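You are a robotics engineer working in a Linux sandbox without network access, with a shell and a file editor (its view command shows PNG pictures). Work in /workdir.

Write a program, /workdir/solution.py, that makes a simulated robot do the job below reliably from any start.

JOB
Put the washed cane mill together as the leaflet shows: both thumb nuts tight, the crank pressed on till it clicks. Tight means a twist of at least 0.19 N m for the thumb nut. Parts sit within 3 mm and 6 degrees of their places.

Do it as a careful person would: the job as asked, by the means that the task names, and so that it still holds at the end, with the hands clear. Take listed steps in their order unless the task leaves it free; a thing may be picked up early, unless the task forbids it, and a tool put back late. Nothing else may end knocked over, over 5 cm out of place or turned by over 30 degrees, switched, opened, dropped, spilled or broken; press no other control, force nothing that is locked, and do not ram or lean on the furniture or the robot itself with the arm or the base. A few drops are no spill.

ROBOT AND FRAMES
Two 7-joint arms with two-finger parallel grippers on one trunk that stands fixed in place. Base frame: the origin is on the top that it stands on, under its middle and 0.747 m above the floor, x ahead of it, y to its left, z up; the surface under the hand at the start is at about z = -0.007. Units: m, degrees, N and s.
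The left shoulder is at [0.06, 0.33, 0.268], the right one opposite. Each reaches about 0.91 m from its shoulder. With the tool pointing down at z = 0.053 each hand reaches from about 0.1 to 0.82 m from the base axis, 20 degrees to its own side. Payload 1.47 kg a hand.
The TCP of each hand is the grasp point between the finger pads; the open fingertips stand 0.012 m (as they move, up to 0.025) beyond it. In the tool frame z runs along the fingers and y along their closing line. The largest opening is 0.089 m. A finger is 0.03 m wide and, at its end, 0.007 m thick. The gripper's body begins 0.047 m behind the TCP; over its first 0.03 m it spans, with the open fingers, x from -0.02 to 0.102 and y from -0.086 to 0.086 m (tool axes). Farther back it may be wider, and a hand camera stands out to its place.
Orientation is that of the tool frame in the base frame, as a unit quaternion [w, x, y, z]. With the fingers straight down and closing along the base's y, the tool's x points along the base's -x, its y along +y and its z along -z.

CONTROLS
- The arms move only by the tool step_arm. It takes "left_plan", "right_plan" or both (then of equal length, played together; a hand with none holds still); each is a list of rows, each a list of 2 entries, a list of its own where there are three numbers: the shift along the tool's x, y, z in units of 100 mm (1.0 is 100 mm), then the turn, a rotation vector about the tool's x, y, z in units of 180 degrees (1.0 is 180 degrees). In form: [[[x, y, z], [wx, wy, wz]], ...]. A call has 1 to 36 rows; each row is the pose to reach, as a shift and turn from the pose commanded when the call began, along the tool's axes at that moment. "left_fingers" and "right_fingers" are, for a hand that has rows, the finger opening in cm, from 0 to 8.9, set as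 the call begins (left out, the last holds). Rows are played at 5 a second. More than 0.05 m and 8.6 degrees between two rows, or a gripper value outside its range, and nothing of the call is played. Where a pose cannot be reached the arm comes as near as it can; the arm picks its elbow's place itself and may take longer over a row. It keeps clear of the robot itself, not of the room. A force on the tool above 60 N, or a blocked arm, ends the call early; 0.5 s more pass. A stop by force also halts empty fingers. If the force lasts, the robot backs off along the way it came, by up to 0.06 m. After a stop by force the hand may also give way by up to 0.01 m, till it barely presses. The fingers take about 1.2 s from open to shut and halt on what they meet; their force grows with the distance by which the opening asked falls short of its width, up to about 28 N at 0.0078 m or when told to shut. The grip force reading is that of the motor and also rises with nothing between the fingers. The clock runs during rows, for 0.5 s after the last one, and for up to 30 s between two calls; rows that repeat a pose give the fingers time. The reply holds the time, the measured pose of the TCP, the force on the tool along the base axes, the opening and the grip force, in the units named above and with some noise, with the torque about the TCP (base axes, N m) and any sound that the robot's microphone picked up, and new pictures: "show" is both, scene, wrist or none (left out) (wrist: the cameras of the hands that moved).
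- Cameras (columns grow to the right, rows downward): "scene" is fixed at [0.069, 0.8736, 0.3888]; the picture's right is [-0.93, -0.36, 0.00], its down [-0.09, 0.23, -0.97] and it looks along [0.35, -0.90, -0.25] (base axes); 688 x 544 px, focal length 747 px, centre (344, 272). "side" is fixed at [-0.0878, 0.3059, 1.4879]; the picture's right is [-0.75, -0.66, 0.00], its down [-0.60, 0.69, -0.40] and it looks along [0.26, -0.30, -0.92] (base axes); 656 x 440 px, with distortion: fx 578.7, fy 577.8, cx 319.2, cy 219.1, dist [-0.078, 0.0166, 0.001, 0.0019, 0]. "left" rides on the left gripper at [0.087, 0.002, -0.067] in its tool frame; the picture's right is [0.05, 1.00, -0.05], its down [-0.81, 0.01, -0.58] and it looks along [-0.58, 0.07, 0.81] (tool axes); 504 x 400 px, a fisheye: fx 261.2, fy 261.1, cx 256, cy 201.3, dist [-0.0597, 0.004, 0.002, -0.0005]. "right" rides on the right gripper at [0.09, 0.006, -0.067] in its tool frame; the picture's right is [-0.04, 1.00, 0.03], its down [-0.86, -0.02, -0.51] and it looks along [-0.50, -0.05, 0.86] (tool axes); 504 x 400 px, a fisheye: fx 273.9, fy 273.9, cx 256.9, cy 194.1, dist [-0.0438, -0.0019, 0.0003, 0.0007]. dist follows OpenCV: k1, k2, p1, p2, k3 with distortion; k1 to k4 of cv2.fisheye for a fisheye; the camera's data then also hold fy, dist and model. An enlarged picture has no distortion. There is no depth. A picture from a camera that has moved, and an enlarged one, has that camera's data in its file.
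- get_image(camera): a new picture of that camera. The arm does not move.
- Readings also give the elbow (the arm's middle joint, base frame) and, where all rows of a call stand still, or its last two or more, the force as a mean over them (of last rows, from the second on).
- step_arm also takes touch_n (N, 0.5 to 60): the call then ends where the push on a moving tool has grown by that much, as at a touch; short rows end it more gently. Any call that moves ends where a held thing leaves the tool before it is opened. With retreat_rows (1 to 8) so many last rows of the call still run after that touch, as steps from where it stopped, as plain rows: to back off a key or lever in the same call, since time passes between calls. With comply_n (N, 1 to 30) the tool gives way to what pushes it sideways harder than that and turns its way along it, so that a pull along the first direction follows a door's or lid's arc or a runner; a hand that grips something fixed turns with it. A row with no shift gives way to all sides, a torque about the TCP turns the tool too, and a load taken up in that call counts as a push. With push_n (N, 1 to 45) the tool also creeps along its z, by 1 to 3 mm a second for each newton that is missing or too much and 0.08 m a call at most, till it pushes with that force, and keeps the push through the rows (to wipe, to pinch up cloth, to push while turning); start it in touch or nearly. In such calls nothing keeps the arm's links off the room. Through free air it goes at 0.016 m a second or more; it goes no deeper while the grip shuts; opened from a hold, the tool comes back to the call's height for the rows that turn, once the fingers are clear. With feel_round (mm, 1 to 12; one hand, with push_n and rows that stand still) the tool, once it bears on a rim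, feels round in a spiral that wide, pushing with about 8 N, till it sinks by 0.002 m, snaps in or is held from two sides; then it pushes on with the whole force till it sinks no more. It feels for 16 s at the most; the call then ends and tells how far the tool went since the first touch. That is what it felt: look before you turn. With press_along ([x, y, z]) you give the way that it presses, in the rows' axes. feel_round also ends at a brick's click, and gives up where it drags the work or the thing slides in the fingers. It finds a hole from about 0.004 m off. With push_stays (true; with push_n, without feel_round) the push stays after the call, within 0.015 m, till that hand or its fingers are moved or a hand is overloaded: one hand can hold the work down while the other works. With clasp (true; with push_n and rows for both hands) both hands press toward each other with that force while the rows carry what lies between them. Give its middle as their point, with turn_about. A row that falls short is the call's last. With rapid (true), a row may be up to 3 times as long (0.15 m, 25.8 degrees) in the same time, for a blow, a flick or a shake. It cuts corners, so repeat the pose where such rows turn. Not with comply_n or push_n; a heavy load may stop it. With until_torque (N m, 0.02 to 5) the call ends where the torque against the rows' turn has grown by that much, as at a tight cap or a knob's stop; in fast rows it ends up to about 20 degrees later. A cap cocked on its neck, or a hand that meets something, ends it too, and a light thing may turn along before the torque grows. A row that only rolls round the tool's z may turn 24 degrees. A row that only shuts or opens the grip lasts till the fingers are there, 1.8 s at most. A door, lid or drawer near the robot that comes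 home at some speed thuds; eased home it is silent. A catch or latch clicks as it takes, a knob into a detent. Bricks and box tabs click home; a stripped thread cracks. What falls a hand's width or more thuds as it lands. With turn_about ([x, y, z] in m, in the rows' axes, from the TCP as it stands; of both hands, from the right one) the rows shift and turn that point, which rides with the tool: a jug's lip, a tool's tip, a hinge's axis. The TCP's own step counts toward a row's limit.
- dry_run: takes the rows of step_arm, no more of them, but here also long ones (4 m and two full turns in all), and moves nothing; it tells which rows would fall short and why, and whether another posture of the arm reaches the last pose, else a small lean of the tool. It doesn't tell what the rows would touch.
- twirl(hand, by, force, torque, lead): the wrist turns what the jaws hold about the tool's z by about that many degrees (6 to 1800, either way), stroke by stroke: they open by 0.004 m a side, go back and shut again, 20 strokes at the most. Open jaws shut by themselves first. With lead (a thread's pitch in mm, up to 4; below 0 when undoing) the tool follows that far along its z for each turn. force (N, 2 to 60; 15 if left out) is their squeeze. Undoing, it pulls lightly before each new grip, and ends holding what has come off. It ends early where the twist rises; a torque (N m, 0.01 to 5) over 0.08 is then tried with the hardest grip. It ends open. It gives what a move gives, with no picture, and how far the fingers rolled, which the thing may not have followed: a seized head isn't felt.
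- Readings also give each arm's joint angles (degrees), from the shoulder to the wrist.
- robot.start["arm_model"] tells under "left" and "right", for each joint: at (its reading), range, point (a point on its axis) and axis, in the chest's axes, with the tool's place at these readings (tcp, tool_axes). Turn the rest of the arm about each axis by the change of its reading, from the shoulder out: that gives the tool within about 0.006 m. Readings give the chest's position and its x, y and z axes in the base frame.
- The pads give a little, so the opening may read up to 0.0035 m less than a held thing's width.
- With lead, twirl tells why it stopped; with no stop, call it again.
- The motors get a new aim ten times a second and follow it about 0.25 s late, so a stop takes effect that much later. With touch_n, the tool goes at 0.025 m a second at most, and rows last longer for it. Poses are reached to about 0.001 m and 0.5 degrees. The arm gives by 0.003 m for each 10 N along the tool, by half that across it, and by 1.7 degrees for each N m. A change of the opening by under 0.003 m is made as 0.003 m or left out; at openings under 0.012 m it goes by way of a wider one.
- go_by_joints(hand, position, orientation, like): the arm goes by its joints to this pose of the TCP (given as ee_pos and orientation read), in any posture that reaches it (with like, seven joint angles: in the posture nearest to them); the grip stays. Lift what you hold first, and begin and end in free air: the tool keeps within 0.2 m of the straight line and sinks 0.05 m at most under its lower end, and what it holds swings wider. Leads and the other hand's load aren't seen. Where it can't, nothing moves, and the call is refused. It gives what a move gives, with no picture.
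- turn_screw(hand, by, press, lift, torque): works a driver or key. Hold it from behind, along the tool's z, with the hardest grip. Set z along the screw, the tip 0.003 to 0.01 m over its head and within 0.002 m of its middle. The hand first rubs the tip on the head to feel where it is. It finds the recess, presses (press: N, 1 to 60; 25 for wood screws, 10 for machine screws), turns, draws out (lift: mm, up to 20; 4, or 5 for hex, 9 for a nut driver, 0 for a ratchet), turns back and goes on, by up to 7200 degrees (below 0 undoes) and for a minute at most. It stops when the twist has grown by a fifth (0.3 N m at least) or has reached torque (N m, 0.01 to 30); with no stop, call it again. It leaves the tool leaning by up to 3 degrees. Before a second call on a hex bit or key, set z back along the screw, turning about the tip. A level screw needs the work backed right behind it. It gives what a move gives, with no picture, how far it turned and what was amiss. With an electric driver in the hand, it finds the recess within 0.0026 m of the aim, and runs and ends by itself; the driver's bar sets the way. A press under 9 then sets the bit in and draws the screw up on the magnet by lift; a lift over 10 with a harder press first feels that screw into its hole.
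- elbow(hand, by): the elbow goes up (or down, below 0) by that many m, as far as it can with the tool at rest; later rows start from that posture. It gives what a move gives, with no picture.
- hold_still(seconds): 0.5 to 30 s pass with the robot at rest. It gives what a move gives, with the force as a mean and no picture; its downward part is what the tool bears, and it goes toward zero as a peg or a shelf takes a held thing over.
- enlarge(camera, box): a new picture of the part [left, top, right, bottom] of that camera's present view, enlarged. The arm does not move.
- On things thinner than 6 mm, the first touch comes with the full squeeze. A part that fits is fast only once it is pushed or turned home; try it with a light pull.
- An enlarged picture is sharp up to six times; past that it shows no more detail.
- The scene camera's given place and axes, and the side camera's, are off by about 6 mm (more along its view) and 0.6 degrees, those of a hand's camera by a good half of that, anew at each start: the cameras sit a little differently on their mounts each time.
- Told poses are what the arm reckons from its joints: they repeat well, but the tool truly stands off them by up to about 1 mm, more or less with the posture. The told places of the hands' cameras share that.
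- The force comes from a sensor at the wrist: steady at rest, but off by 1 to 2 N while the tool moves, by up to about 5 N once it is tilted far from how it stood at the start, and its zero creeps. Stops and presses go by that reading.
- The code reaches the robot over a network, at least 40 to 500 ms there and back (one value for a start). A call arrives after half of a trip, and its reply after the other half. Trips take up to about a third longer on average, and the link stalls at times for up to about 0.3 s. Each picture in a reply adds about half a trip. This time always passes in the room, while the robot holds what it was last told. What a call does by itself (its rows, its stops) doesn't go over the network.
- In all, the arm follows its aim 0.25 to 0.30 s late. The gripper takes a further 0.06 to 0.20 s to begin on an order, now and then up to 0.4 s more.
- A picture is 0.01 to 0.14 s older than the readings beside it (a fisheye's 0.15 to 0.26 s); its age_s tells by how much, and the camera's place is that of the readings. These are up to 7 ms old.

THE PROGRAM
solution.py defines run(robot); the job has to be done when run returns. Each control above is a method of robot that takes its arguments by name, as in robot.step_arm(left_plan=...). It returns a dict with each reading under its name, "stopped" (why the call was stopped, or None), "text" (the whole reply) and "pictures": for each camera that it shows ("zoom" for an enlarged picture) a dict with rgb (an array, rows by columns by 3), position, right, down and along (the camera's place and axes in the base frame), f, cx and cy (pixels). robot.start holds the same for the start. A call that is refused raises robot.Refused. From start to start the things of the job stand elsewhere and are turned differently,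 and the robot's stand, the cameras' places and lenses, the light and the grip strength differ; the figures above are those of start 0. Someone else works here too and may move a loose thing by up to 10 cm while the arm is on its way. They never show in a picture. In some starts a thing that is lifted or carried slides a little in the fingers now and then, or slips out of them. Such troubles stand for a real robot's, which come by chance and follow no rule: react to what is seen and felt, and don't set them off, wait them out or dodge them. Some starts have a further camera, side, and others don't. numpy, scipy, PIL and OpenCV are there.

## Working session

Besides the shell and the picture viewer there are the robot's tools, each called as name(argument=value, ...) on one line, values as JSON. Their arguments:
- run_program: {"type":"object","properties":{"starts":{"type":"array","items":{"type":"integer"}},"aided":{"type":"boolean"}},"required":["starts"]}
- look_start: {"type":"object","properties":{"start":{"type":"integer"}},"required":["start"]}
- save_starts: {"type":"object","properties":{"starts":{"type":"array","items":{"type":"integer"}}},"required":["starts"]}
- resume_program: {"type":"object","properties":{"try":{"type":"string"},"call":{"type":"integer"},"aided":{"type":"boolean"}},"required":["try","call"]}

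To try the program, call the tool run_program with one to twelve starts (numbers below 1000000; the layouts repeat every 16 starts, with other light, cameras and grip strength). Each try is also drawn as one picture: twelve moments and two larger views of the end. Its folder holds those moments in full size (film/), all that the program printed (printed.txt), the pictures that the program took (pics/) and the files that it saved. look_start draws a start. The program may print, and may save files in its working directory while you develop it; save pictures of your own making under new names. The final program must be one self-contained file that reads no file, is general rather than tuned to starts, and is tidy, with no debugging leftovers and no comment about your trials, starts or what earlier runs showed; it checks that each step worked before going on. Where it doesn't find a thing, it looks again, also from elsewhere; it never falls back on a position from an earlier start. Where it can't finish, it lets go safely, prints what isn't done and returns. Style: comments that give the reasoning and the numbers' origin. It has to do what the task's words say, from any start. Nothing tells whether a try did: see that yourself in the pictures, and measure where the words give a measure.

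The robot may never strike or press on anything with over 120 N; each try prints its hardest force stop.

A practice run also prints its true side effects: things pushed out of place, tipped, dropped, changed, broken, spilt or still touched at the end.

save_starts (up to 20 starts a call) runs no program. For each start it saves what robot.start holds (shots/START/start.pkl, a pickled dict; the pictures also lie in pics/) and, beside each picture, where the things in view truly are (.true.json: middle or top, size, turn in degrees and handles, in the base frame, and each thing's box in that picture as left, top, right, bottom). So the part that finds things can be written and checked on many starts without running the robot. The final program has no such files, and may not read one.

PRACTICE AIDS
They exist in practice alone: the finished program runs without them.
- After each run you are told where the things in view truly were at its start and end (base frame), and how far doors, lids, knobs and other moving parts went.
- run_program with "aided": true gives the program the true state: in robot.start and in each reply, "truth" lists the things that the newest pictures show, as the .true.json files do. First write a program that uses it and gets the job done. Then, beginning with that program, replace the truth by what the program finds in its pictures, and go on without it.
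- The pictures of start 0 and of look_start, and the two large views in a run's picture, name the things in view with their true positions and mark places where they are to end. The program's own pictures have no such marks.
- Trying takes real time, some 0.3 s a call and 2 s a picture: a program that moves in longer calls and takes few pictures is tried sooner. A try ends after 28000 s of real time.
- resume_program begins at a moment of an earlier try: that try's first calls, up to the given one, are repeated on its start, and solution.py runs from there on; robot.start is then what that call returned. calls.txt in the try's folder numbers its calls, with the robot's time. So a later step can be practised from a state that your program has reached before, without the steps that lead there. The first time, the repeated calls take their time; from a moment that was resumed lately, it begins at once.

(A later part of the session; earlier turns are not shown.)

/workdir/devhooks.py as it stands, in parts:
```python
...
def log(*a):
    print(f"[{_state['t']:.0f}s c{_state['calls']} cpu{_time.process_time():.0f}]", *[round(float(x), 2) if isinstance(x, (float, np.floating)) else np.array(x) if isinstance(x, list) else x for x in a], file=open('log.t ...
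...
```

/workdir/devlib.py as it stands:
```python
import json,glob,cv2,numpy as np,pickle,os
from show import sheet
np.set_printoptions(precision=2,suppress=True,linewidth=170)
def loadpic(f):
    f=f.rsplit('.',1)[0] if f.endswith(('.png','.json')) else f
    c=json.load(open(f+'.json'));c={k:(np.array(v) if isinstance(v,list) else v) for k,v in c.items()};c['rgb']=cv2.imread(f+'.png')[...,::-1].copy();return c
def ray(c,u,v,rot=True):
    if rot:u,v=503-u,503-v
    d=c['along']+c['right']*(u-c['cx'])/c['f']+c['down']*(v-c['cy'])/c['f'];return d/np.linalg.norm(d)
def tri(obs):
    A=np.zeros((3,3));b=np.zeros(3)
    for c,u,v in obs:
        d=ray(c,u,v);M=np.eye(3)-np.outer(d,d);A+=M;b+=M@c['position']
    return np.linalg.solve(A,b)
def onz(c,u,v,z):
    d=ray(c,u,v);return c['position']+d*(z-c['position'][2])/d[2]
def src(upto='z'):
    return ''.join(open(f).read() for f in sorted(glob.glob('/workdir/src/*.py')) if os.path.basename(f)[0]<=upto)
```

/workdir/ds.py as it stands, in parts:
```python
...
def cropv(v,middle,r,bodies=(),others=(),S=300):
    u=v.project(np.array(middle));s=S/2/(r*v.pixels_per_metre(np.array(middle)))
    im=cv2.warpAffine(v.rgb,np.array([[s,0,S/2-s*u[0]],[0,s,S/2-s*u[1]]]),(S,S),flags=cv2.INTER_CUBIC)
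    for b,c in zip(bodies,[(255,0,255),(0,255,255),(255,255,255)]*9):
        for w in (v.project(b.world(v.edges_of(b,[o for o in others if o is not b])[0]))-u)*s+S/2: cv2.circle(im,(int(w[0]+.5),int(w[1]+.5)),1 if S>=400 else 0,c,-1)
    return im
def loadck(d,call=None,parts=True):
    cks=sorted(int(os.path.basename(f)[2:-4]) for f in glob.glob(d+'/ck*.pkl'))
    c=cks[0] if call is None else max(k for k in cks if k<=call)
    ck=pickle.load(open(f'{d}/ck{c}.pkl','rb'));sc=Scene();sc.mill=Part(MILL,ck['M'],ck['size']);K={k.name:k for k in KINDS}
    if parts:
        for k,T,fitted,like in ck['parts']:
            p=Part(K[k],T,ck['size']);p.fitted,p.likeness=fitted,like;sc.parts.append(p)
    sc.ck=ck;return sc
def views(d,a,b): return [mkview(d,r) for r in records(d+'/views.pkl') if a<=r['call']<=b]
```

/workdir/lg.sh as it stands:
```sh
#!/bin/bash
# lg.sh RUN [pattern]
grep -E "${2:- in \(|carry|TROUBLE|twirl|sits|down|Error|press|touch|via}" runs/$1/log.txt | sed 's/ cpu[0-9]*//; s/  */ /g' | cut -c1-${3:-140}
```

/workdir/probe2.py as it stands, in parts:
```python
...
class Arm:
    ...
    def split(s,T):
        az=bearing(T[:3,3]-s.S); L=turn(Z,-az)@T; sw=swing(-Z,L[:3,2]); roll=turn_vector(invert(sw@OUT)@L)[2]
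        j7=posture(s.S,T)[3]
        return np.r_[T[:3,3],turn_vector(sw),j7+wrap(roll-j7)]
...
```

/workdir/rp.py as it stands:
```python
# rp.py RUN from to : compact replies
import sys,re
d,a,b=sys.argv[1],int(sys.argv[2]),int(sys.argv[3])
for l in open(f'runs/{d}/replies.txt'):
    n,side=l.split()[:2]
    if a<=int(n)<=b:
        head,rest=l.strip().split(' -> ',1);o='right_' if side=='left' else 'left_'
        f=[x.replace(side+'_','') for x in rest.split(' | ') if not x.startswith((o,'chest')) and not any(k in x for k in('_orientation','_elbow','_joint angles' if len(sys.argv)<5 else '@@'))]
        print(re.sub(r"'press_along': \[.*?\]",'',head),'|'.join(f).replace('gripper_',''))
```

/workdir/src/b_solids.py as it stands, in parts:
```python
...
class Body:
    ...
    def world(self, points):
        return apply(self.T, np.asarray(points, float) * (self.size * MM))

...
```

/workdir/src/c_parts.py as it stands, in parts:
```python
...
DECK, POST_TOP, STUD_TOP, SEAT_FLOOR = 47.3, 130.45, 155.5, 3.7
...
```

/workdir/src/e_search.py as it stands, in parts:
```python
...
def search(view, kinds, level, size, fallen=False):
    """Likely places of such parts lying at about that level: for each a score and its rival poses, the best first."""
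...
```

```bash
cd /workdir; ./lg.sh 022_start6 " in \(|carry|TROUBLE|hold|closed" 120 | head -34
```

```text
[138s c124] == carry bush in the base (middle) | bush [536.16 345.82 7.66] left cost 5.81 w 26.5 lean 0.97 0.05 final
[176s c133] closed 26.4 for 26.39 [-0.1 -0.2 -0.4]
[180s c135] hold 0.9 124 [ 0.45 -0.51 -0.11] [-0.22 -0.52 -0.01]
[184s c138] hold 0.86 123 [ 0.12 -0.34 -0.03] [ 0.02 -0.02 0. ]
[189s c144] hold 0.85 122 [ 0.05 -0.03 -0.36] [0.02 0.01 0. ]
[194s c147] in (0, 0) [0.54 0.15 0.23] [-1.21 -0.64 -4.41]
[194s c148] hold 0.97 88 [ 0.27 -0.06 0.07] [ 0.06 -0.09 0. ]
[201s c152] == carry bush in the base (left) | bush [520.72 152.24 7.46] right cost 5.92 w 26.5 lean 0.24 0.05 final
[222s c163] closed 26.0 for 26.39 [ 0.2 -0.1 0.1]
[226s c165] hold 0.85 124 [-0.1 -0.57 0.07] [ 0.06 -0.26 0. ]
[230s c168] hold 0.89 123 [ 0.15 0.03 -0.12] [ 0.04 -0.01 0. ]
[236s c174] hold 0.82 122 [0.11 0.01 0.16] [0.03 0.04 0. ]
[241s c177] in (0, 0) [2.06 0.03 4.93] [ -2.49 -0.49 -10.34]
[242s c178] in (0, 0) [2.06 0.03 4.93] [ -2.32 -0.59 -10.44]
[242s c179] hold 0.94 104 [-0.6 0.02 -0.41] [-0.18 -4.74 -0.06]
[243s c181] hold 0.83 131 [ 1.97 -0.21 0.61] [-0.15 11.18 0.05]
[243s c181] TROUBLE the bush can't be put there as it is held
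[253s c187] hold 0.9 128 [-0.15 -0.09 0.15] [-0. 0.05 0. ]
[258s c191] hold 0.88 128 [-0.12 0.21 0.04] [-0.02 -0.03 0.01]
[267s c195] == carry bush in the base (left) | bush [119.9 0.38 7.95] right cost 5.98 w 26.5 lean 0.23 0.05 final
[280s c205] closed 25.6 for 26.39 [ 0. -0.1 0. ]
[284s c207] hold 0.87 122 [-0.94 -0.27 0.3 ] [-0.01 -0.31 0. ]
[288s c210] hold 0.87 122 [ 0.47 0.16 -0.22] [ 0. 0.04 -0. ]
[295s c216] hold 0.83 122 [ 0.45 0.49 -0.11] [0.01 0.02 0. ]
[300s c219] in (0, 0) [1.67 0.55 5.4 ] [ -4.48 1.36 -12.75]
[300s c220] in (0, 0) [1.76 0.49 5.3 ] [ -4.29 1.47 -12.64]
[300s c221] hold 0.96 103 [-0.41 -0.25 -0.28] [-0.14 -3.04 -0.03]
[302s c223] hold 0.8 120 [0.84 0.2 0.44] [-0.17 5.87 0.02]
[307s c226] in (-1, 0) [ 1.27 -0.09 5.92] [ -3.91 0.74 -13.27]
[308s c227] in (-1, 0) [ 1.27 -0.09 5.82] [ -3.68 0.71 -12.88]
[308s c228] hold 0.86 103 [ 0.02 0.2 -0.48] [ 0.09 -1.55 -0. ]
[310s c230] hold 0.81 130 [ 1.38 -0.02 0.86] [ 0.08 8.46 -0.06]
[310s c230] TROUBLE the bush can't be put there as it is held
[318s c235] hold 0.88 130 [-0.3 -0.13 0.12] [-0.03 0.02 0.02]
```

```bash
cd /workdir && ./lg.sh 022_start5 " in \(|carry|TROUBLE" 110 | head -32
```

```text
[134s c123] == carry bush in the base (middle) | bush [534.68 365.53 0.27] left cost 5.74 w 26.5 lean 0.15 0.0
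[198s c146] in (0, 0) [1.2 0.16 8.34] [-0.05 -0.22 -0.4 ]
[200s c147] in (0, 0) [1.34 0.18 8.14] [1.12 0.12 0.1 ]
[207s c153] in (-1, 0) [1.18 0.33 7.78] [3.9 0.72 2.12]
[209s c154] in (-1, 0) [0.85 0.44 7.28] [4.24 0.82 2.32]
[215s c160] in (1, 0) [1.56 0.04 8.38] [ 0.5 -0.02 -0.5 ]
[217s c161] in (1, 0) [1.56 0.04 8.28] [ 0.34 0.11 -0.5 ]
[223s c167] in (-0.5, 0.7) [0.8 0.35 8.35] [ 2.73 -0.9 1.11]
[225s c168] in (-0.5, 0.7) [0.8 0.35 8.25] [ 2.93 -0.82 0.51]
[232s c174] in (-0.5, -0.7) [ 0.97 -0.13 8.55] [2.71 0.51 0.62]
[234s c175] in (-0.5, -0.7) [ 0.79 -0.12 8.35] [3.79 1.05 1.01]
[239s c181] in (0.5, 0.7) [1.07 0.16 8.47] [2.98 0.05 4.4 ]
[242s c182] in (0.5, 0.7) [1.18 0.21 8.47] [ 0.3 -0.11 -0.3 ]
[248s c188] in (0.5, -0.7) [ 1.44 -0.21 8.74] [ 0.31 -0.26 -1.1 ]
[250s c189] in (0.5, -0.7) [ 1.4 -0.22 8.64] [ 2.13 2.01 -0.02]
[256s c195] in (-2, 0) [-0.26 -0. 8.2 ] [3.7 1.25 1.6 ]
[258s c196] in (-2, 0) [-0.19 -0.06 7.6 ] [4.41 1.33 2.1 ]
[264s c202] in (2, 0) [ 1.2 0.31 10.77] [-0.7 -0.21 -0.17]
[266s c203] in (2, 0) [ 1.25 0.27 10.77] [-0.7 -0.21 -0.17]
[272s c209] in (0, 0) [1.21 0.57 8.77] [ 0.19 -0.05 -0.51]
[274s c210] in (0, 0) [1.32 0.51 8.67] [3.85 1.04 1.03]
[275s c212] TROUBLE the bush won't go in
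[283s c218] TROUBLE the bush slipped out of the fingers
[299s c231] == carry bush in the base (middle) | bush [578.38 8.3 0.57] left cost 5.75 w 26.5 lean 0.96 0.03 f
[317s c242] TROUBLE the bush slipped out of the fingers
[329s c254] == carry bush in the base (middle) | bush [349.85 180.67 5.78] left cost 5.76 w 26.5 lean 0.48 0.0
[364s c275] in (0, 0) [0.43 0.43 0.29] [-0.9 -0.57 -4.2 ]
[371s c280] == carry bush in the base (left) | bush [184.36 8.32 0.12] right cost 5.85 w 26.5 lean 0.8 0.03 fi
[390s c291] TROUBLE the bush slipped out of the fingers
[415s c306] == carry bush in the base (left) | bush [447.97 368.23 0.43] left cost 6.13 w 26.5 lean 0.35 0.03 
[455s c331] in (0, 0) [0.35 0.03 9.58] [0.67 2.56 3.59]
[457s c332] in (0, 0) [0.47 0.5 9.08] [ 0.51 -0.16 -0.3 ]
```

```bash
cd /workdir && grep -E " c1(3[0-9]|4[0-9]|5[0-9]|6[0-2]) " runs/022_start5/log.txt | sed 's/ cpu[0-9]*//; s/  */ /g' | cut -c1-120; python3 rp.py 022_start5 145 154 | sed 's/|left joints allow[^|]*//' | cut -c1-260
```

```text
[174s c130] locate bush 0.91 164 [ 0.68 -0.17 0.43] tilt 0.16 z 0.71
[176s c131] home [-0.06 -0.03 0.04] [ 0.11 -0.11 0.07]
[179s c133] closed 26.9 for 27.71 [ 0. -0.1 0.2]
[183s c134] home [-0.46 0.17 -0.14] [0.11 0. 0.07]
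[183s c135] hold 0.86 122 [ 0.08 -0.09 0.62] [-0.17 -0.05 -0. ]
[187s c138] hold 0.87 122 [-0.18 -0.03 0.22] [-0.04 0.02 -0. ]
[187s c139] review short-axle roller 0.81 was 0.76 [ 0.1 0.8 -0.39]
[187s c140] review short-axle roller 0.77 was 0.73 [0.14 0. 0.51]
[190s c141] home [0.5 0.08 0.17] [ 0.01 -0.05 0.1 ]
[194s c142] home [-0.5 0.08 -0.12] [ 0.01 -0.05 0.1 ]
[194s c143] hold 0.84 122 [-0.29 -0.22 -0.05] [-0.02 0. 0. ]
[194s c144] host 0.69 230 [0.73 0.07 0.23]
[196s c145] home [ 0.08 -0.01 -0.1 ] [ 0.03 -0.09 0.05]
[198s c146] in (0, 0) [1.2 0.16 8.34] [-0.05 -0.22 -0.4 ]
[200s c147] in (0, 0) [1.34 0.18 8.14] [1.12 0.12 0.1 ]
[200s c148] hold 0.86 103 [ 0.03 0.08 -0.02] [ 0.02 -0.23 0. ]
[202s c149] home [-0.02 0.49 0.3 ] [ 0.03 -0.09 0.05]
[202s c150] hold 0.84 122 [-0.14 0.09 -0.03] [-0.01 0.19 -0. ]
[202s c151] host 0.75 240 [0.79 0.18 0.12]
[204s c152] home [-0.61 -0.37 0.04] [ 0.06 -0.09 0.05]
[207s c153] in (-1, 0) [1.18 0.33 7.78] [3.9 0.72 2.12]
[209s c154] in (-1, 0) [0.85 0.44 7.28] [4.24 0.82 2.32]
[209s c155] hold 0.89 103 [ 0.35 -0.07 0.08] [-0.02 0.11 -0. ]
[210s c156] home [-0.01 0.03 0.24] [0.09 0.02 0.05]
[210s c157] hold 0.82 122 [-0.25 0.12 -0.06] [-0. 0.2 -0. ]
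[210s c158] host 0.68 246 [0.51 0.04 0.21]
[212s c159] home [ 0.84 -0.23 1.14] [-0.13 0.15 0.04]
[215s c160] in (1, 0) [1.56 0.04 8.38] [ 0.5 -0.02 -0.5 ]
[217s c161] in (1, 0) [1.56 0.04 8.28] [ 0.34 0.11 -0.5 ]
[217s c162] hold 0.82 103 [-0.14 0.14 -0.52] [ 0.03 -0.36 0. ]
145 left step_arm {} t: 195.5|ee_pos: [0.339, -0.0589, 0.0815]|ft_force: [0.3, 0.2, -0.6]|torque: [-0.03, 0.04, 0.0]|width: 0.0269|force: 28.0|head pan, tilt: [-10.9, 64.1]
146 left step_arm {'touch_n': 15} t: 198.4|ee_pos: [0.3396, -0.0598, 0.0751]|ft_force: [0.1, 0.2, 0.4]|torque: [0.01, -0.05, 0.07]|width: 0.0269|force: 27.6|head pan, tilt: [-10.9, 64.1]|stopped in row 11 (left hand): the force on the tool changed by as much a
147 left step_arm {'touch_n': 15} t: 200.4|ee_pos: [0.3397, -0.0599, 0.0749]|ft_force: [0.8, -0.8, -0.1]|torque: [-0.01, -0.02, 0.05]|width: 0.0269|force: 28.1|head pan, tilt: [-10.9, 64.1]|stopped in row 7 (left hand): the force on the tool changed by as much
149 left step_arm {} t: 201.9|ee_pos: [0.3389, -0.0584, 0.0819]|ft_force: [0.3, -0.1, -0.6]|torque: [0.02, 0.04, 0.0]|width: 0.0269|force: 28.1|head pan, tilt: [-10.9, 64.1]
152 left step_arm {} t: 203.7|ee_pos: [0.3376, -0.0585, 0.0815]|ft_force: [0.3, 0.1, -0.6]|torque: [-0.01, 0.04, 0.0]|width: 0.0269|force: 28.1|head pan, tilt: [-10.9, 64.1]
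153 left step_arm {'touch_n': 15} t: 206.8|ee_pos: [0.3395, -0.0597, 0.0744]|ft_force: [2.6, -3.0, -2.1]|torque: [-0.06, -0.02, 0.01]|width: 0.0269|force: 27.8|head pan, tilt: [-10.9, 64.1]|stopped in row 12 (left hand): the force on the tool changed by as muc
154 left step_arm {'touch_n': 15} t: 209.0|ee_pos: [0.3392, -0.0595, 0.0739]|ft_force: [2.8, -3.3, -2.3]|torque: [-0.09, -0.06, 0.0]|width: 0.0269|force: 27.7|head pan, tilt: [-10.9, 64.1]|stopped in row 7 (left hand): the force on the tool changed by as much 
```

```bash
cd /workdir && export OPENBLAS_NUM_THREADS=1 && python3 - <<'EOF'
from ds import *
d='runs/022_start5'
sc=loadck(d,146)
vs=views(d,143,162)+views(d,203,204)
print([(v.r['call']) for v in vs])
P=sc.mill.world((0,0,DECK+3))
ims=[]
for v in vs:
    if v.r['call'] in (144,148,155,204):
        ims.append(cropv(v,P,0.022,[sc.mill],[],S=500)[::-1,::-1])
cv2.imwrite('v/a.png',np.vstack([np.hstack(ims[:2]),np.hstack(ims[2:])])[...,::-1])
EOF
grep -E "^146 " runs/022_start5/replies.txt | sed 's/.*chest axes[^|]*//'; grep -E "^177 " runs/022_start6/replies.txt | sed 's/.*chest axes[^|]*//'
```

```text
[143, 144, 148, 150, 151, 155, 157, 158, 162, 204]
| head pan, tilt: [-10.9, 64.1] | stopped in row 11 (left hand): the force on the tool changed by as much as was asked; the commanded pose now lies on the row's line, as far along as the tool got
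```

View /workdir/v/a.png

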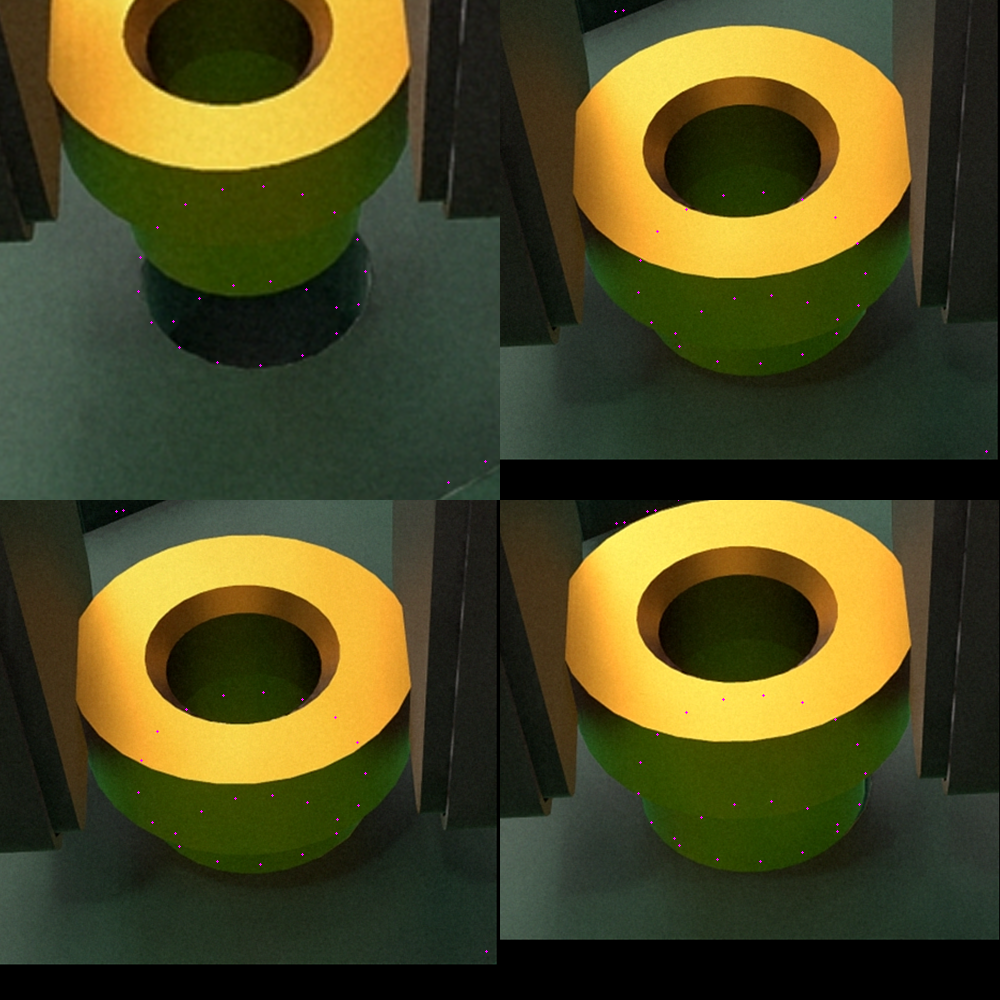

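```bash
cd /workdir && sed -n 146,149p runs/022_start5/calls.txt | cut -c1-100; cat > solution.py <<'EOF'
import cv2
def run(robot):
    side='left' if robot.start['left_gripper_force']>10 else 'right'
    r=robot.step_arm(**{side+'_plan':[[[0,0,0],[0,0,0]]]*3, side+'_fingers':3.4})
    r=robot.hold_still(seconds=1)
    r=robot.get_image(camera=side)
    print([t for t in r['truth'] if 'bush' in t['name'] and t['centre'][2]>0.03])
    p=robot.enlarge(camera=side,box=[190,130,330,270])['pictures']['zoom']
EOF
```

```text
146 198.4 s step_arm
147 200.4 s step_arm
148 200.7 s enlarge
149 201.9 s step_arm
```

resume_program(try="022_start5", call=147, aided=true)

```text
start 5: the program ran to its end; ended at 204 s after 4 calls; force stops 0; side effects: the hand isn't clear of cm bush3; picture: runs/023_start5/film.png
truly, at the start (base frame, m): short-axle roller middle [0.487, -0.039, 0.049], turned 24.0 degrees; long-axle roller middle [0.111, 0.202, 0.062], turned 25.0 degrees; short-axle roller middle [0.461, 0.068, 0.049], turned 90.0 degrees; flanged bush middle [0.578, 0.008, 0.0], turned 73.0 degrees; flanged bush middle [0.35, 0.18, 0.006], turned -63.0 degrees; flanged bush middle [0.508, 0.291, 0.004], turned 73.0 degrees; flanged bush middle [0.535, 0.365, 0.0], turned -76.0 degrees; flanged bush middle [0.448, 0.368, 0.0], turned -162.0 degrees; flanged bush middle [0.185, 0.008, 0.0], turned 96.0 degrees; mill top plate middle [0.242, -0.338, 0.012], turned -96.0 degrees; feed plate middle [0.361, -0.427, 0.033], turned -100.0 degrees; juice chute middle [0.364, -0.61, 0.0], turned 154.0 degrees; tasting cup middle [0.108, -0.114, 0.006], turned 51.0 degrees; juice strainer middle [0.2, -0.536, 0.0], turned -62.0 degrees; thumb nut middle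 [0.046, -0.184, -0.002], turned 147.0 degrees; thumb nut middle [0.322, -0.379, 0.004], turned 153.0 degrees
truly, at the end (base frame, m): short-axle roller middle [0.487, -0.039, 0.049], turned 24.0 degrees; long-axle roller middle [0.111, 0.202, 0.062], turned 25.0 degrees; short-axle roller middle [0.461, 0.068, 0.049], turned 90.0 degrees; flanged bush middle [0.578, 0.008, 0.0], turned 73.0 degrees; flanged bush middle [0.35, 0.18, 0.006], turned -63.0 degrees; flanged bush middle [0.508, 0.291, 0.004], turned 73.0 degrees; flanged bush middle [0.339, -0.06, 0.046], turned -115.0 degrees; flanged bush middle [0.448, 0.368, 0.0], turned -162.0 degrees; flanged bush middle [0.185, 0.008, 0.0], turned 96.0 degrees; mill top plate middle [0.242, -0.338, 0.012], turned -96.0 degrees; feed plate middle [0.361, -0.427, 0.033], turned -100.0 degrees; juice chute middle [0.364, -0.61, 0.0], turned 154.0 degrees; tasting cup middle [0.108, -0.114, 0.006], turned 51.0 degrees; juice strainer middle [0.2, -0.536, 0.0], turned -62.0 degrees; thumb nut middle [0.046, -0.184, -0.002], turned 147.0 degrees; thumb nut middle [0.322, -0.379, 0.004], turned 153.0 degrees
[{'name': 'flanged bush', 'centre': [0.339, -0.06, 0.046], 'size': [0.028, 0.028, 0.02], 'yaw': -115.0, 'tilt': 0, 'foot_top_z': [0.036, 0.056]}]
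```

```bash
cd /workdir && cat > solution.py <<'EOF'
def run(robot):
    side='left' if robot.start['left_gripper_force']>10 else 'right'
    def st(rows,**k):
        r=robot.step_arm(**{side+'_plan':[[list(map(lambda v:v/100,p)),[0,0,0]] for p in rows]},**{(side+'_fingers' if a=='f' else a):b for a,b in k.items()})
        print(k,r[side+'_ee_pos'],r.get(side+'_mean force',r[side+'_ft_force']),r.get('heard'),(r['stopped'] or '')[:20])
        return r
    st([(0,0,0)]*3,f=3.4)
    st([(0,0,-15),(0,0,-30),(0,0,-30)])
    st([(0,0,0)]*3,f=1.0)
    st([(0,0,2*i) for i in range(1,16)],touch_n=3)
    for f in (5,8,11,14,17,20,24,28,33):
        st([(0,0,0)]*8,push_n=f)
    st([(0,0,-15),(0,0,-30),(0,0,-45),(0,0,-45)])
    st([(0,0,0)]*3,f=6.0)
    r=robot.get_image(camera=side)
    print([t for t in r['truth'] if 'bush' in t['name'] and t['centre'][2]>0.03])
EOF
```

```text
(no output)
```

resume_program(try="022_start5", call=147, aided=true)

```text
start 5: the program ran to its end; ended at 235 s after 16 calls; force stops 0; side effects: none; picture: runs/024_start5/film.png
truly, at the start (base frame, m): short-axle roller middle [0.487, -0.039, 0.049], turned 24.0 degrees; long-axle roller middle [0.111, 0.202, 0.062], turned 25.0 degrees; short-axle roller middle [0.461, 0.068, 0.049], turned 90.0 degrees; flanged bush middle [0.578, 0.008, 0.0], turned 73.0 degrees; flanged bush middle [0.35, 0.18, 0.006], turned -63.0 degrees; flanged bush middle [0.508, 0.291, 0.004], turned 73.0 degrees; flanged bush middle [0.535, 0.365, 0.0], turned -76.0 degrees; flanged bush middle [0.448, 0.368, 0.0], turned -162.0 degrees; flanged bush middle [0.185, 0.008, 0.0], turned 96.0 degrees; mill top plate middle [0.242, -0.338, 0.012], turned -96.0 degrees; feed plate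 middle [0.361, -0.427, 0.033], turned -100.0 degrees; juice chute middle [0.364, -0.61, 0.0], turned 154.0 degrees; tasting cup middle [0.108, -0.114, 0.006], turned 51.0 degrees; juice strainer middle [0.2, -0.536, 0.0], turned -62.0 degrees; thumb nut middle [0.046, -0.184, -0.002], turned 147.0 degrees; thumb nut middle [0.322, -0.379, 0.004], turned 153.0 degrees
truly, at the end (base frame, m): short-axle roller middle [0.487, -0.039, 0.049], turned 24.0 degrees; long-axle roller middle [0.111, 0.202, 0.062], turned 25.0 degrees; short-axle roller middle [0.461, 0.068, 0.049], turned 90.0 degrees; flanged bush middle [0.578, 0.008, 0.0], turned 73.0 degrees; flanged bush middle [0.35, 0.18, 0.006], turned -63.0 degrees; flanged bush middle [0.508, 0.291, 0.004], turned 73.0 degrees; flanged bush middle [0.339, -0.06, 0.038], turned -115.0 degrees; flanged bush middle [0.448, 0.368, 0.0], turned -162.0 degrees; flanged bush middle [0.185, 0.008, 0.0], turned 96.0 degrees; mill top plate middle [0.242, -0.338, 0.012], turned -96.0 degrees; feed plate middle [0.361, -0.427, 0.033], turned -100.0 degrees; juice chute middle [0.364, -0.61, 0.0], turned 154.0 degrees; tasting cup middle [0.108, -0.114, 0.006], turned 51.0 degrees; juice strainer middle [0.2, -0.536, 0.0], turned -62.0 degrees; thumb nut middle [0.046, -0.184, -0.002], turned 147.0 degrees; thumb nut middle [0.322, -0.379, 0.004], turned 153.0 degrees
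{'f': 3.4} [0.3389, -0.0586, 0.075] [0.35, -0.16, 0.1] None 
{} [0.3386, -0.0588, 0.1051] [0.2, 0.0, -0.1] None 
{'f': 1.0} [0.3387, -0.0589, 0.1054] [0.14, -0.01, -0.11] None 
{'touch_n': 3} [0.339, -0.059, 0.0818] [0.2, 0.0, 0.5] None stopped in row 14 (l
{'push_n': 5} [0.339, -0.0592, 0.0818] [-1.04, 1.86, 4.73] None 
{'push_n': 8} [0.3389, -0.0592, 0.0818] [-2.04, 3.28, 7.87] None 
{'push_n': 11} [0.3389, -0.0593, 0.0818] [-2.98, 4.49, 10.65] None 
{'push_n': 14} [0.3389, -0.0594, 0.0817] [-3.93, 5.93, 13.78] None 
{'push_n': 17} [0.3388, -0.0595, 0.0817] [-4.94, 7.22, 16.89] None 
{'push_n': 20} [0.339, -0.0595, 0.0798] [-5.54, 7.54, 18.77] None 
{'push_n': 24} [0.3389, -0.0596, 0.0798] [-7.05, 8.83, 23.57] None 
{'push_n': 28} [0.339, -0.0597, 0.0764] [-7.77, 9.71, 26.12] None 
{'push_n': 33} [0.337, -0.0624, 0.0724] [-10.35, 9.89, 30.81] None 
{} [0.3386, -0.0586, 0.1024] [0.3, -0.3, -0.1] None 
{'f': 6.0} [0.3387, -0.0587, 0.1023] [0.28, -0.2, -0.14] None 
[{'name': 'flanged bush', 'centre': [0.339, -0.06, 0.038], 'size': [0.028, 0.028, 0.02], 'yaw': -115.0, 'tilt': 0, 'foot_top_z': [0.028, 0.048]}]
```

```bash
cd /workdir; python3 - <<'EOF'
import re,glob,pickle
for d in sorted(glob.glob('runs/02[02]_start*')):
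    cks=glob.glob(d+'/ck*.pkl')
    if not cks: continue
    size=pickle.load(open(cks[0],'rb'))['size']
    out=[]
    for l in open(d+'/log.txt'):
        if '== carry' in l:
            m=re.search(r'carry (.*?) \| (.*?) \[',l); out.append('\n  '+m.group(1)[:4]+m.group(1)[-12:].replace(' ','')+':')
        elif ' in (' in l:
            m=re.search(r'in \((.*?)\) \[(.*?)\] \[(.*?)\]',l); v=list(map(float,m.group(2).split())); f=list(map(float,m.group(3).split()))
            out.append(f' {v[2]:.1f}'+(f'/{-f[2]:.0f}N' if f[2]<-3 else ''))
    s=''.join(out); s=' '.join(x.strip()[:110] for x in s.split('\n') if not x.strip().endswith(':'))
    print(d[5:],round(size,3),s[:900])
EOF
```

```text
Traceback (most recent call last):
  File "<stdin>", line 11, in <module>
AttributeError: 'NoneType' object has no attribute 'group'
```

```bash
cd /workdir && cat > ins.py <<'EOF'
import re,glob,pickle,sys
for d in sorted(glob.glob('runs/'+sys.argv[1]+'_start*')):
    cks=glob.glob(d+'/ck*.pkl')
    if not cks: continue
    size=pickle.load(open(cks[0],'rb'))['size']
    out=[]
    for l in open(d+'/log.txt'):
        if '== carry' in l:
            m=re.search(r'carry (.*?) (\||\[)',l); n=m.group(1); out.append('\n'+n[:4]+(n[n.index('(')+1] .upper() if '(' in n else '')+':')
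        elif ' in (' in l:
            m=re.search(r'in \((.*?)\) \[(.*?)\] \[(.*?)\]',l); v=list(map(float,m.group(2).split())); f=list(map(float,m.group(3).split()))
            out.append(f' {v[2]:.1f}'+(f'/{-f[2]:.0f}N' if f[2]<-5 else ''))
    s=''.join(out); s=' '.join(x.strip()[:60] for x in s.split('\n') if not x.strip().endswith(':'))
    print(d[5:],round(size,3),s[:int(sys.argv[2]) if len(sys.argv)>2 else 420])
EOF
python3 ins.py "02[02]"
```

```text
Traceback (most recent call last):
  File "/workdir/ins.py", line 11, in <module>
    m=re.search(r'in \((.*?)\) \[(.*?)\] \[(.*?)\]',l); v=list(map(float,m.group(2).split())); f=list(map(float,m.group(3).split()))
                                                                         ^^^^^^^
AttributeError: 'NoneType' object has no attribute 'group'
```

```bash
cd /workdir && sed -i "s/elif ' in (' in l:/elif re.search(r'\\\\] in \\\\((.*?)\\\\) \\\\[(.*?)\\\\] \\\\[',l):/" ins.py && python3 ins.py "022"; grep -m2 " in (" runs/020_start8/log.txt
```

```text
022_start0 1.031  bushM: 0.1 bushL: 0.4 bushR: 6.6/12N 6.5/12N 6.7/12N 6.7/12N bushR: 6.9/11N 6.9/11N 6.7/11N 6.7/11N 5.6/10N 5.6/10N bushR: 5.7/11N 5.6/11N 6.7/11N 6.6/11N 6.2/11N 6.1/12N bushR: 6.5/12N 6.5/12N 6.2/11N 5.9/11N bushR: 6.4/12N 6.3/12N 5.9/11N 5.8/12N bushR: -0.8 longM: -0.7 shorL: -0.1 shorR: -0.8 feed: -0.1/5N cup : -0.1 stra: 0.6 chut: 3.4/8N 3.2/8N 12.5 3.1/7N 2.9/6N 3.6/8N 3.5/8N 1.3
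022_start1 0.995  bushM: -0.3 bushL: -0.9 bushR: 9.7 9.7 7.2 7.2 10.0 10.2 7.2 7.1 bushR: 7.1 7.1 7.4 6.6 6.0 9.6 9.8 7.2 6.9 10.6 10.6 9.9 9.9 bushR: 7.1 7.0 7.3 6.8 9.7 9.8 7.7 7.5 9.6 7.2 7.0 9.7 7.6 7 bushR: 7.0 7.0 7.1 6.6 10.2 10.0 7.7 7.2 9.8 9.7 7.5 7.5 7.7 bushR: 7.2 7.2 7.8 7.6 9.7 9.8 7.4 7.4 7.3 7.2 7.7 7.5 10.7  bushR: 7.0 7.0 6.5 6.4 9.8 9.9 7.4 7.4 7.5 7.4 10.5 7.9 7.6  bushR: -0.6 longM: -0.9 shorL: -0.6 shorR: -0.7
022_start2 1.01  bushM: 2.6/11N 2.6/11N bushM: -0.2 bushL: 9.1 4.3/9N 4.3/9N bushL: 5.7/12N 5.7/12N bushL: 4.9/11N 4.9/11N bushL: 4.5/10N 4.5/10N bushL: 4.7/10N 4.7/11N bushL: 4.7/12N 4.7/12N bushL: 4.7/10N 4.7/9N bushL: 5.1/10N 5.1/10N bushL: 4.6/10N 4.6/10N bushL: 5.1/12N 5.1/12N
022_start3 0.997  bushM: -0.2
022_start4 1.018  bushM: -0.7 bushL: 5.0/10N 4.9/10N bushL: -0.7 bushR: 0.6/7N longM: -0.1 shorL: -1.0 shorR: 0.5 feed: -0.6 cup : 0.6/6N stra: 0.5 chut: -0.2 top : 0.6
022_start5 1.046  bushM: 8.3 8.1 7.8 7.3 8.4 8.3 8.3 8.2 8.6 8.3 8.5 8.5 8.7 8 bushM: 0.3 bushL: 9.6 9.1 9.1 9.1 8.9 8.9 8.9 8.9 8.9 8.9 11.0 9.1 9.0  bushL: 8.7 8.6 8.7 8.7 11.1 9.7 9.0 11.1 8.9 8.8 11.1 8.8 8. bushL: 8.7 8.7 8.8 8.7 8.9 8.9 8.8 8.7 11.4 9.1 9.1 9.0 9.0  bushL: 9.0 9.0 10.2 8.8 8.7 8.8 8.8 8.8 8.8 8.8 8.8 8.5 8.5  bushL: 8.9 8.9 8.8 8.7 8.7 8.7 11.1 10.0 8.5 8.5 8.7 8.7 8.6 bushL: 8.8 8.8 8.9 8.8 8.9 8.9 8.8 8.8 8.9
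022_start6 0.996  bushM: 0.2 bushL: 4.9/10N 4.9/10N bushL: 5.4/13N 5.3/13N 5.9/13N 5.8/13N bushL: 5.2 5.2/13N 5.7/13N 5.6/13N bushL: 5.7/13N 5.7/13N 5.7/13N 5.7/13N bushL: 5.5/13N 5.4/13N 5.6/13N 5.6/13N bushL: 5.8/14N 5.7/13N 5.9/13N 5.9/13N bushL: 5.6/12N 5.6/12N 5.9/13N 5.8/13N bushL: 5.9 5.4/13N bushL: 5.2/13N 5.1/13N 6.1/12N 6.1/12N
022_start7 0.978  bushM: -0.2 bushL: -0.6 bushR: -0.5 longM: -1.0 shorL: -0.4 shorR: -0.1 feed: 15.5 -1.8 cup : 0.7/8N stra: 0.8/7N chut: 0.8/7N top : 18.3 0.3
[215s c147 cpu31] in (0, 0) False [ 0.49  0.2  -0.13] [-2.28 -0.15 -5.1 ]
[257s c173 cpu33] in (0, 0) False [1.12 0.29 1.06] [ 0.25  0.15 -5.5 ]
```

```bash
cd /workdir && cat > solution.py <<'EOF'
def run(robot):
    side='left' if robot.start['left_gripper_force']>10 else 'right'
    def st(rows,**k):
        r=robot.step_arm(**{side+'_plan':[[list(map(lambda v:v/100,p[:3])),[0,0,p[3]/180]] for p in rows]},**{(side+'_fingers' if a=='f' else a):b for a,b in k.items()})
        if k: print(r[side+'_ee_pos'],r[side+'_ft_force'],r[side+'_torque'][2],r.get('heard'),(r['stopped'] or '')[:10])
        return r
    for i in range(8):
        st([(0,0,-2,0)]*2)
        st([(0,0,0,6)]*2)
        r=st([(0,0,k,0) for k in range(1,9)],touch_n=6)
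        if r[side+'_ee_pos'][2]<0.072: break
EOF
```

```text
(no output)
```

resume_program(try="022_start5", call=147, aided=true)

```text
start 5: the program ran to its end; ended at 205 s after 3 calls; force stops 0; side effects: cm bush3 is still touched; picture: runs/025_start5/film.png
truly, at the start (base frame, m): short-axle roller middle [0.487, -0.039, 0.049], turned 24.0 degrees; long-axle roller middle [0.111, 0.202, 0.062], turned 25.0 degrees; short-axle roller middle [0.461, 0.068, 0.049], turned 90.0 degrees; flanged bush middle [0.578, 0.008, 0.0], turned 73.0 degrees; flanged bush middle [0.35, 0.18, 0.006], turned -63.0 degrees; flanged bush middle [0.508, 0.291, 0.004], turned 73.0 degrees; flanged bush middle [0.535, 0.365, 0.0], turned -76.0 degrees; flanged bush middle [0.448, 0.368, 0.0], turned -162.0 degrees; flanged bush middle [0.185, 0.008, 0.0], turned 96.0 degrees; mill top plate middle [0.242, -0.338, 0.012], turned -96.0 degrees; feed plate middle [0.361, -0.427, 0.033], turned -100.0 degrees; juice chute middle [0.364, -0.61, 0.0], turned 154.0 degrees; tasting cup middle [0.108, -0.114, 0.006], turned 51.0 degrees; juice strainer middle [0.2, -0.536, 0.0], turned -62.0 degrees; thumb nut middle [0.046, -0.184, -0.002], turned 147.0 degrees; thumb nut middle [0.322, -0.379, 0.004], turned 153.0 degrees
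truly, at the end (base frame, m): short-axle roller middle [0.487, -0.039, 0.049], turned 24.0 degrees; long-axle roller middle [0.111, 0.202, 0.062], turned 25.0 degrees; short-axle roller middle [0.461, 0.068, 0.049], turned 90.0 degrees; flanged bush middle [0.578, 0.008, 0.0], turned 73.0 degrees; flanged bush middle [0.35, 0.18, 0.006], turned -63.0 degrees; flanged bush middle [0.508, 0.291, 0.004], turned 73.0 degrees; flanged bush middle [0.338, -0.059, 0.041], turned -122.0 degrees; flanged bush middle [0.448, 0.368, 0.0], turned -162.0 degrees; flanged bush middle [0.185, 0.008, 0.0], turned 96.0 degrees; mill top plate middle [0.242, -0.338, 0.012], turned -96.0 degrees; feed plate middle [0.361, -0.427, 0.033], turned -100.0 degrees; juice chute middle [0.364, -0.61, 0.0], turned 154.0 degrees; tasting cup middle [0.108, -0.114, 0.006], turned 51.0 degrees; juice strainer middle [0.2, -0.536, 0.0], turned -62.0 degrees; thumb nut middle [0.046, -0.184, -0.002], turned 147.0 degrees; thumb nut middle [0.322, -0.379, 0.004], turned 153.0 degrees
[0.3388, -0.0591, 0.0694] [0.4, 0.0, -0.3] 0.0 None
```

```bash
cd /workdir; cat > res.py <<'EOF'
import re,glob,pickle,sys,collections,numpy as np
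R=collections.defaultdict(list)
for d in sorted(glob.glob('runs/'+sys.argv[1]+'_start*')):
    last=None
    for l in open(d+'/log.txt'):
        if '== carry' in l:
            n=re.search(r'carry (.*?) (\||\[)',l).group(1); n=n.split(' (')[0]; side='L' if ' left cost' in l else 'R'
        m=re.search(r'\] in \((.*?)\) (?:\w+ )?\[(.*?)\] \[(.*?)\]',l)
        if m: last=list(map(float,m.group(2).split()))+list(map(float,m.group(3).split()))
        m=re.search(r'\] sits .*? ([\d.]+) (\d+) \[(.*?)\] ([\d.]+)',l)
        if m and last: R[n].append((d.split('start')[1]+side,last,float(m.group(1)))); last=None
for n,v in R.items():
    print(n[:22]+':',' '.join(f'{s}({a[0]:.1f},{a[1]:.1f},{a[2]:.1f}|{a[3]:.0f})' for s,a,k in v)[:700],'min like',min(k for *_,k in v))
EOF
python3 res.py "02[02]"
```

```text
bush in the base: 0R(1.0,-0.2,0.1|0) 0R(0.8,0.1,0.4|-0) 0L(0.4,-0.1,-0.8|0) 1L(-0.1,0.3,-0.3|-2) 1R(0.4,-0.0,-0.9|0) 1L(0.2,0.1,-0.6|-2) 2L(0.4,-0.0,-0.2|-0) 3L(0.6,0.2,-0.2|-2) 4L(-0.6,-0.0,-0.7|-2) 4L(-0.1,0.2,-0.7|-0) 4L(0.5,0.1,0.6|-2) 5L(0.4,0.4,0.3|-1) 6L(0.5,0.1,0.2|-1) 7L(0.5,0.1,-0.2|-1) 7L(0.5,-0.1,-0.6|-1) 7L(0.3,-0.3,-0.5|1) min like 0.94
long-axle roller in it: 0L(0.5,0.4,-0.7|-0) 1L(0.3,0.4,-0.9|-1) 4L(0.8,0.1,-0.1|-1) 7L(-0.3,0.1,-1.0|0) min like 0.72
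short-axle roller in i: 0R(0.4,-0.1,-0.1|-1) 0R(0.9,0.0,-0.8|-1) 1L(0.4,-0.1,-0.6|-1) 1R(0.4,-0.1,-0.7|1) 4L(0.4,-0.1,-1.0|0) 4L(0.9,0.0,0.5|-1) 7L(0.8,-0.1,-0.4|1) 7L(0.4,-0.5,-0.1|0) min like 0.79
feed plate in the wide: 0R(-0.3,-0.8,-0.1|-2) 4L(0.2,0.1,-0.6|-1) 7R(-1.5,0.0,-1.8|-2) min like 0.32
cup in its seat: 0R(0.9,0.9,-0.1|-3) 4R(0.2,1.0,0.6|-1) 7R(-0.6,0.9,0.7|-1) min like 0.88
strainer on the cup: 0R(0.6,0.3,0.6|-3) 4R(0.7,0.4,0.5|-0) 7R(0.5,1.4,0.8|-1) min like 0.92
chute in the small slo: 0L(-1.0,0.1,1.3|-0) 4R(-1.2,0.2,-0.2|-3) 7R(-0.9,-0.1,0.8|-2) min like 0.87
top plate on the posts: 4R(0.5,0.0,0.6|-3) 7R(-0.2,0.0,0.3|-3) min like 0.83
```

```bash
cd /workdir && ./lg.sh 022_start3 "carry|TROUBLE|via" 150 | head -8; grep -iE "refus" runs/022_start3/calls.txt | head -3 | cut -c1-300; python3 rp.py 022_start3 150 156 x | sed 's/|[a-z]* joints allow[^|]*//; s/|ft_force.*|width/|width/' | cut -c1-200; echo; ./lg.sh 022_start4 "carry|TROUBLE|via" 150 | grep -B3 -A2 "no way" ; grep -B3 "fell short" runs/022_start2/log.txt | sed 's/ cpu[0-9]*//; s/  */ /g' | head -9
```

```text
[61s c37] via 2 True
[163s c125] == carry bush in the base (middle) | bush [525.07 327.2 4.56] left cost 5.79 w 26.5 lean 0.51 0.11 final
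[239s c154] == carry bush in the base (left) | bush [239.71 220.86 4.03] right cost 5.95 w 26.5 lean 0.65 0.11 final
[244s c156] via 2 True
[247s c158] via 2 True
[251s c160] via 3 True
[259s c163] via 3 True
[267s c166] TROUBLE the arm finds no way there
151 left step_arm {'left_fingers': 3.2426735152352775} t: 233.7|ee_pos: [0.3403, 0.0978, 0.0692]|width: 0.0324|force: 0.1|joint angles: [37.2, -2.9, 2.5, 150.5, 0.0, 32.1, 6.6]
152 left step_arm {} t: 235.4|ee_pos: [0.3399, 0.0986, 0.1027]|width: 0.0324|force: 0.1|joint angles: [37.1, -8.4, 2.6, 149.1, 0.4, 38.9, 6.3]
154 left step_arm {} t: 239.0|ee_pos: [0.3399, 0.0985, 0.2158]|width: 0.0324|force: 0.1|joint angles: [36.6, -20.0, 2.8, 139.2, 1.0, 60.5, 5.6]
155 left go_by_joints {} t: 244.4|ee_pos: [0.2027, 0.7246, 0.3774]|width: 0.0324|force: 0.1|joint angles: [-66.3, -10.9, -3.4, 104.0, -0.5, 86.6, 0.2]

[695s c403] via 2 True
[698s c405] via 3 True
[704s c408] via 3 True
[710s c411] TROUBLE the arm finds no way there
[710s c411] via 3 False
[733s c424] == carry strainer on the cup | strainer [119.95 100.41 0.69] right cost 5.53 w 52.0 lean 0.2 0.04 final
[188s c153] in (0, 0) [0.9 0.08 2.62] [ -3.54 1.82 -10.78]
[188s c154] hold 1.0 106 [-0.53 0.05 -0.34] [ 0.01 -0.15 -0. ]
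[190s c155] home [-1.84 1.16 -8.1 ] [ 0.31 0.27 -0.01]
[190s c155] TROUBLE the arm fell short of its aim
--
[340s c264] in (0, 0) [1.34 0.57 5.73] [ -5.14 0.08 -12.32]
[340s c265] hold 0.92 103 [-0.12 -0.31 -0.42] [ 0.13 -1.81 0.02]
[341s c266] home [-0.43 -1.36 -7.4 ] [-0.21 -0.15 0.18]
[341s c266] TROUBLE the arm fell short of its aim
```

```bash
cd /workdir && sed -n 155,167p runs/022_start3/calls.txt | cut -c1-400; python3 rp.py 022_start3 156 166 x | sed 's/|[a-z]* joints allow[^|]*//; s/|ft_force.*|joint ang/|joint ang/' | cut -c1-200; python3 rp.py 022_start2 153 156 | sed 's/|[a-z]* joints allow[^|]*//' | cut -c1-200; python3 rp.py 022_start4 400 412 x | sed 's/|[a-z]* joints allow[^|]*//; s/|ft_force.*|joint ang/|joint ang/' | cut -c1-200
```

```text
155 244.4 s go_by_joints
156 247.1 s go_by_joints
157 251.2 s go_by_joints
158 255.2 s go_by_joints
159 258.9 s go_by_joints
160 263.1 s go_by_joints
161 266.8 s go_by_joints
162 271.2 s go_by_joints
163 272.7 s go_by_joints
164 274.4 s go_by_joints
165 275.5 s go_by_joints
166 277.0 s go_by_joints
167 278.1 s go_by_joints
157 right go_by_joints {} t: 247.1|ee_pos: [0.175, -0.6081, 0.3783]|joint angles: [-65.2, -33.2, -1.6, 122.2, -0.8, 91.0, 0.9]
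159 right go_by_joints {} t: 251.2|ee_pos: [0.1544, -0.0452, 0.378]|joint angles: [69.2, -33.3, 1.8, 122.4, 0.7, 91.0, -1.2]
161 right go_by_joints {} t: 255.2|ee_pos: [0.1748, -0.6079, 0.3774]|joint angles: [-65.1, -33.1, -1.7, 122.2, -0.8, 91.1, 1.1]
162 right go_by_joints {} t: 258.9|ee_pos: [0.1538, -0.0456, 0.3781]|joint angles: [69.2, -33.3, 1.8, 122.3, 0.8, 91.1, -1.0]
164 right go_by_joints {} t: 263.1|ee_pos: [0.175, -0.6079, 0.3777]|joint angles: [-65.0, -33.0, -1.6, 122.2, -1.0, 91.1, 1.2]
165 right go_by_joints {} t: 266.8|ee_pos: [0.1538, -0.0453, 0.3782]|joint angles: [69.2, -33.2, 1.8, 122.2, 0.9, 91.2, -1.0]
153 left step_arm {'touch_n': 15} t: 188.1|ee_pos: [0.3378, 0.1605, 0.0743]|ft_force: [-3.9, 0.4, 10.8]|mean force: [-3.92, 0.49, 10.82]|torque: [0.0, 0.13, 0.0]|width: 0.0268|force: 27.6|head pan, ti
155 left step_arm {} t: 189.6|ee_pos: [0.3352, 0.1623, 0.078]|ft_force: [5.7, -2.5, -18.4]|torque: [-0.07, -0.03, 0.01]|width: 0.0268|force: 27.8|head pan, tilt: [12.1, 60.9]
156 left step_arm {} t: 193.1|ee_pos: [0.3371, 0.1614, 0.2332]|ft_force: [-0.3, 0.1, -0.7]|torque: [-0.02, -0.03, 0.0]|width: 0.0268|force: 27.9|head pan, tilt: [12.1, 60.9]
402 right go_by_joints {} t: 694.8|ee_pos: [0.3564, -0.3774, 0.3783]|joint angles: [-8.5, -33.5, -0.4, 122.5, -0.1, 90.8, 0.1]
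404 right go_by_joints {} t: 697.9|ee_pos: [0.14, -0.041, 0.3781]|joint angles: [72.2, -33.3, 1.4, 122.3, 1.0, 91.1, -1.1]
406 right go_by_joints {} t: 701.1|ee_pos: [0.3565, -0.3778, 0.3777]|joint angles: [-8.6, -33.1, -0.3, 122.3, -0.3, 91.0, -0.1]
407 right go_by_joints {} t: 703.9|ee_pos: [0.1399, -0.0413, 0.3778]|joint angles: [72.0, -33.5, 1.7, 122.5, 1.0, 90.9, -0.9]
409 right go_by_joints {} t: 707.0|ee_pos: [0.3561, -0.3775, 0.3783]|joint angles: [-8.6, -33.3, -0.3, 122.4, -0.2, 91.0, 0.0]
410 right go_by_joints {} t: 709.8|ee_pos: [0.1398, -0.0408, 0.3778]|joint angles: [71.9, -33.3, 1.7, 122.4, 1.1, 91.0, -1.1]
412 right go_by_joints {} t: 711.5|ee_pos: [0.1533, -0.0454, 0.3775]|joint angles: [70.6, -33.4, 0.8, 122.4, 0.5, 91.0, -0.6]
```

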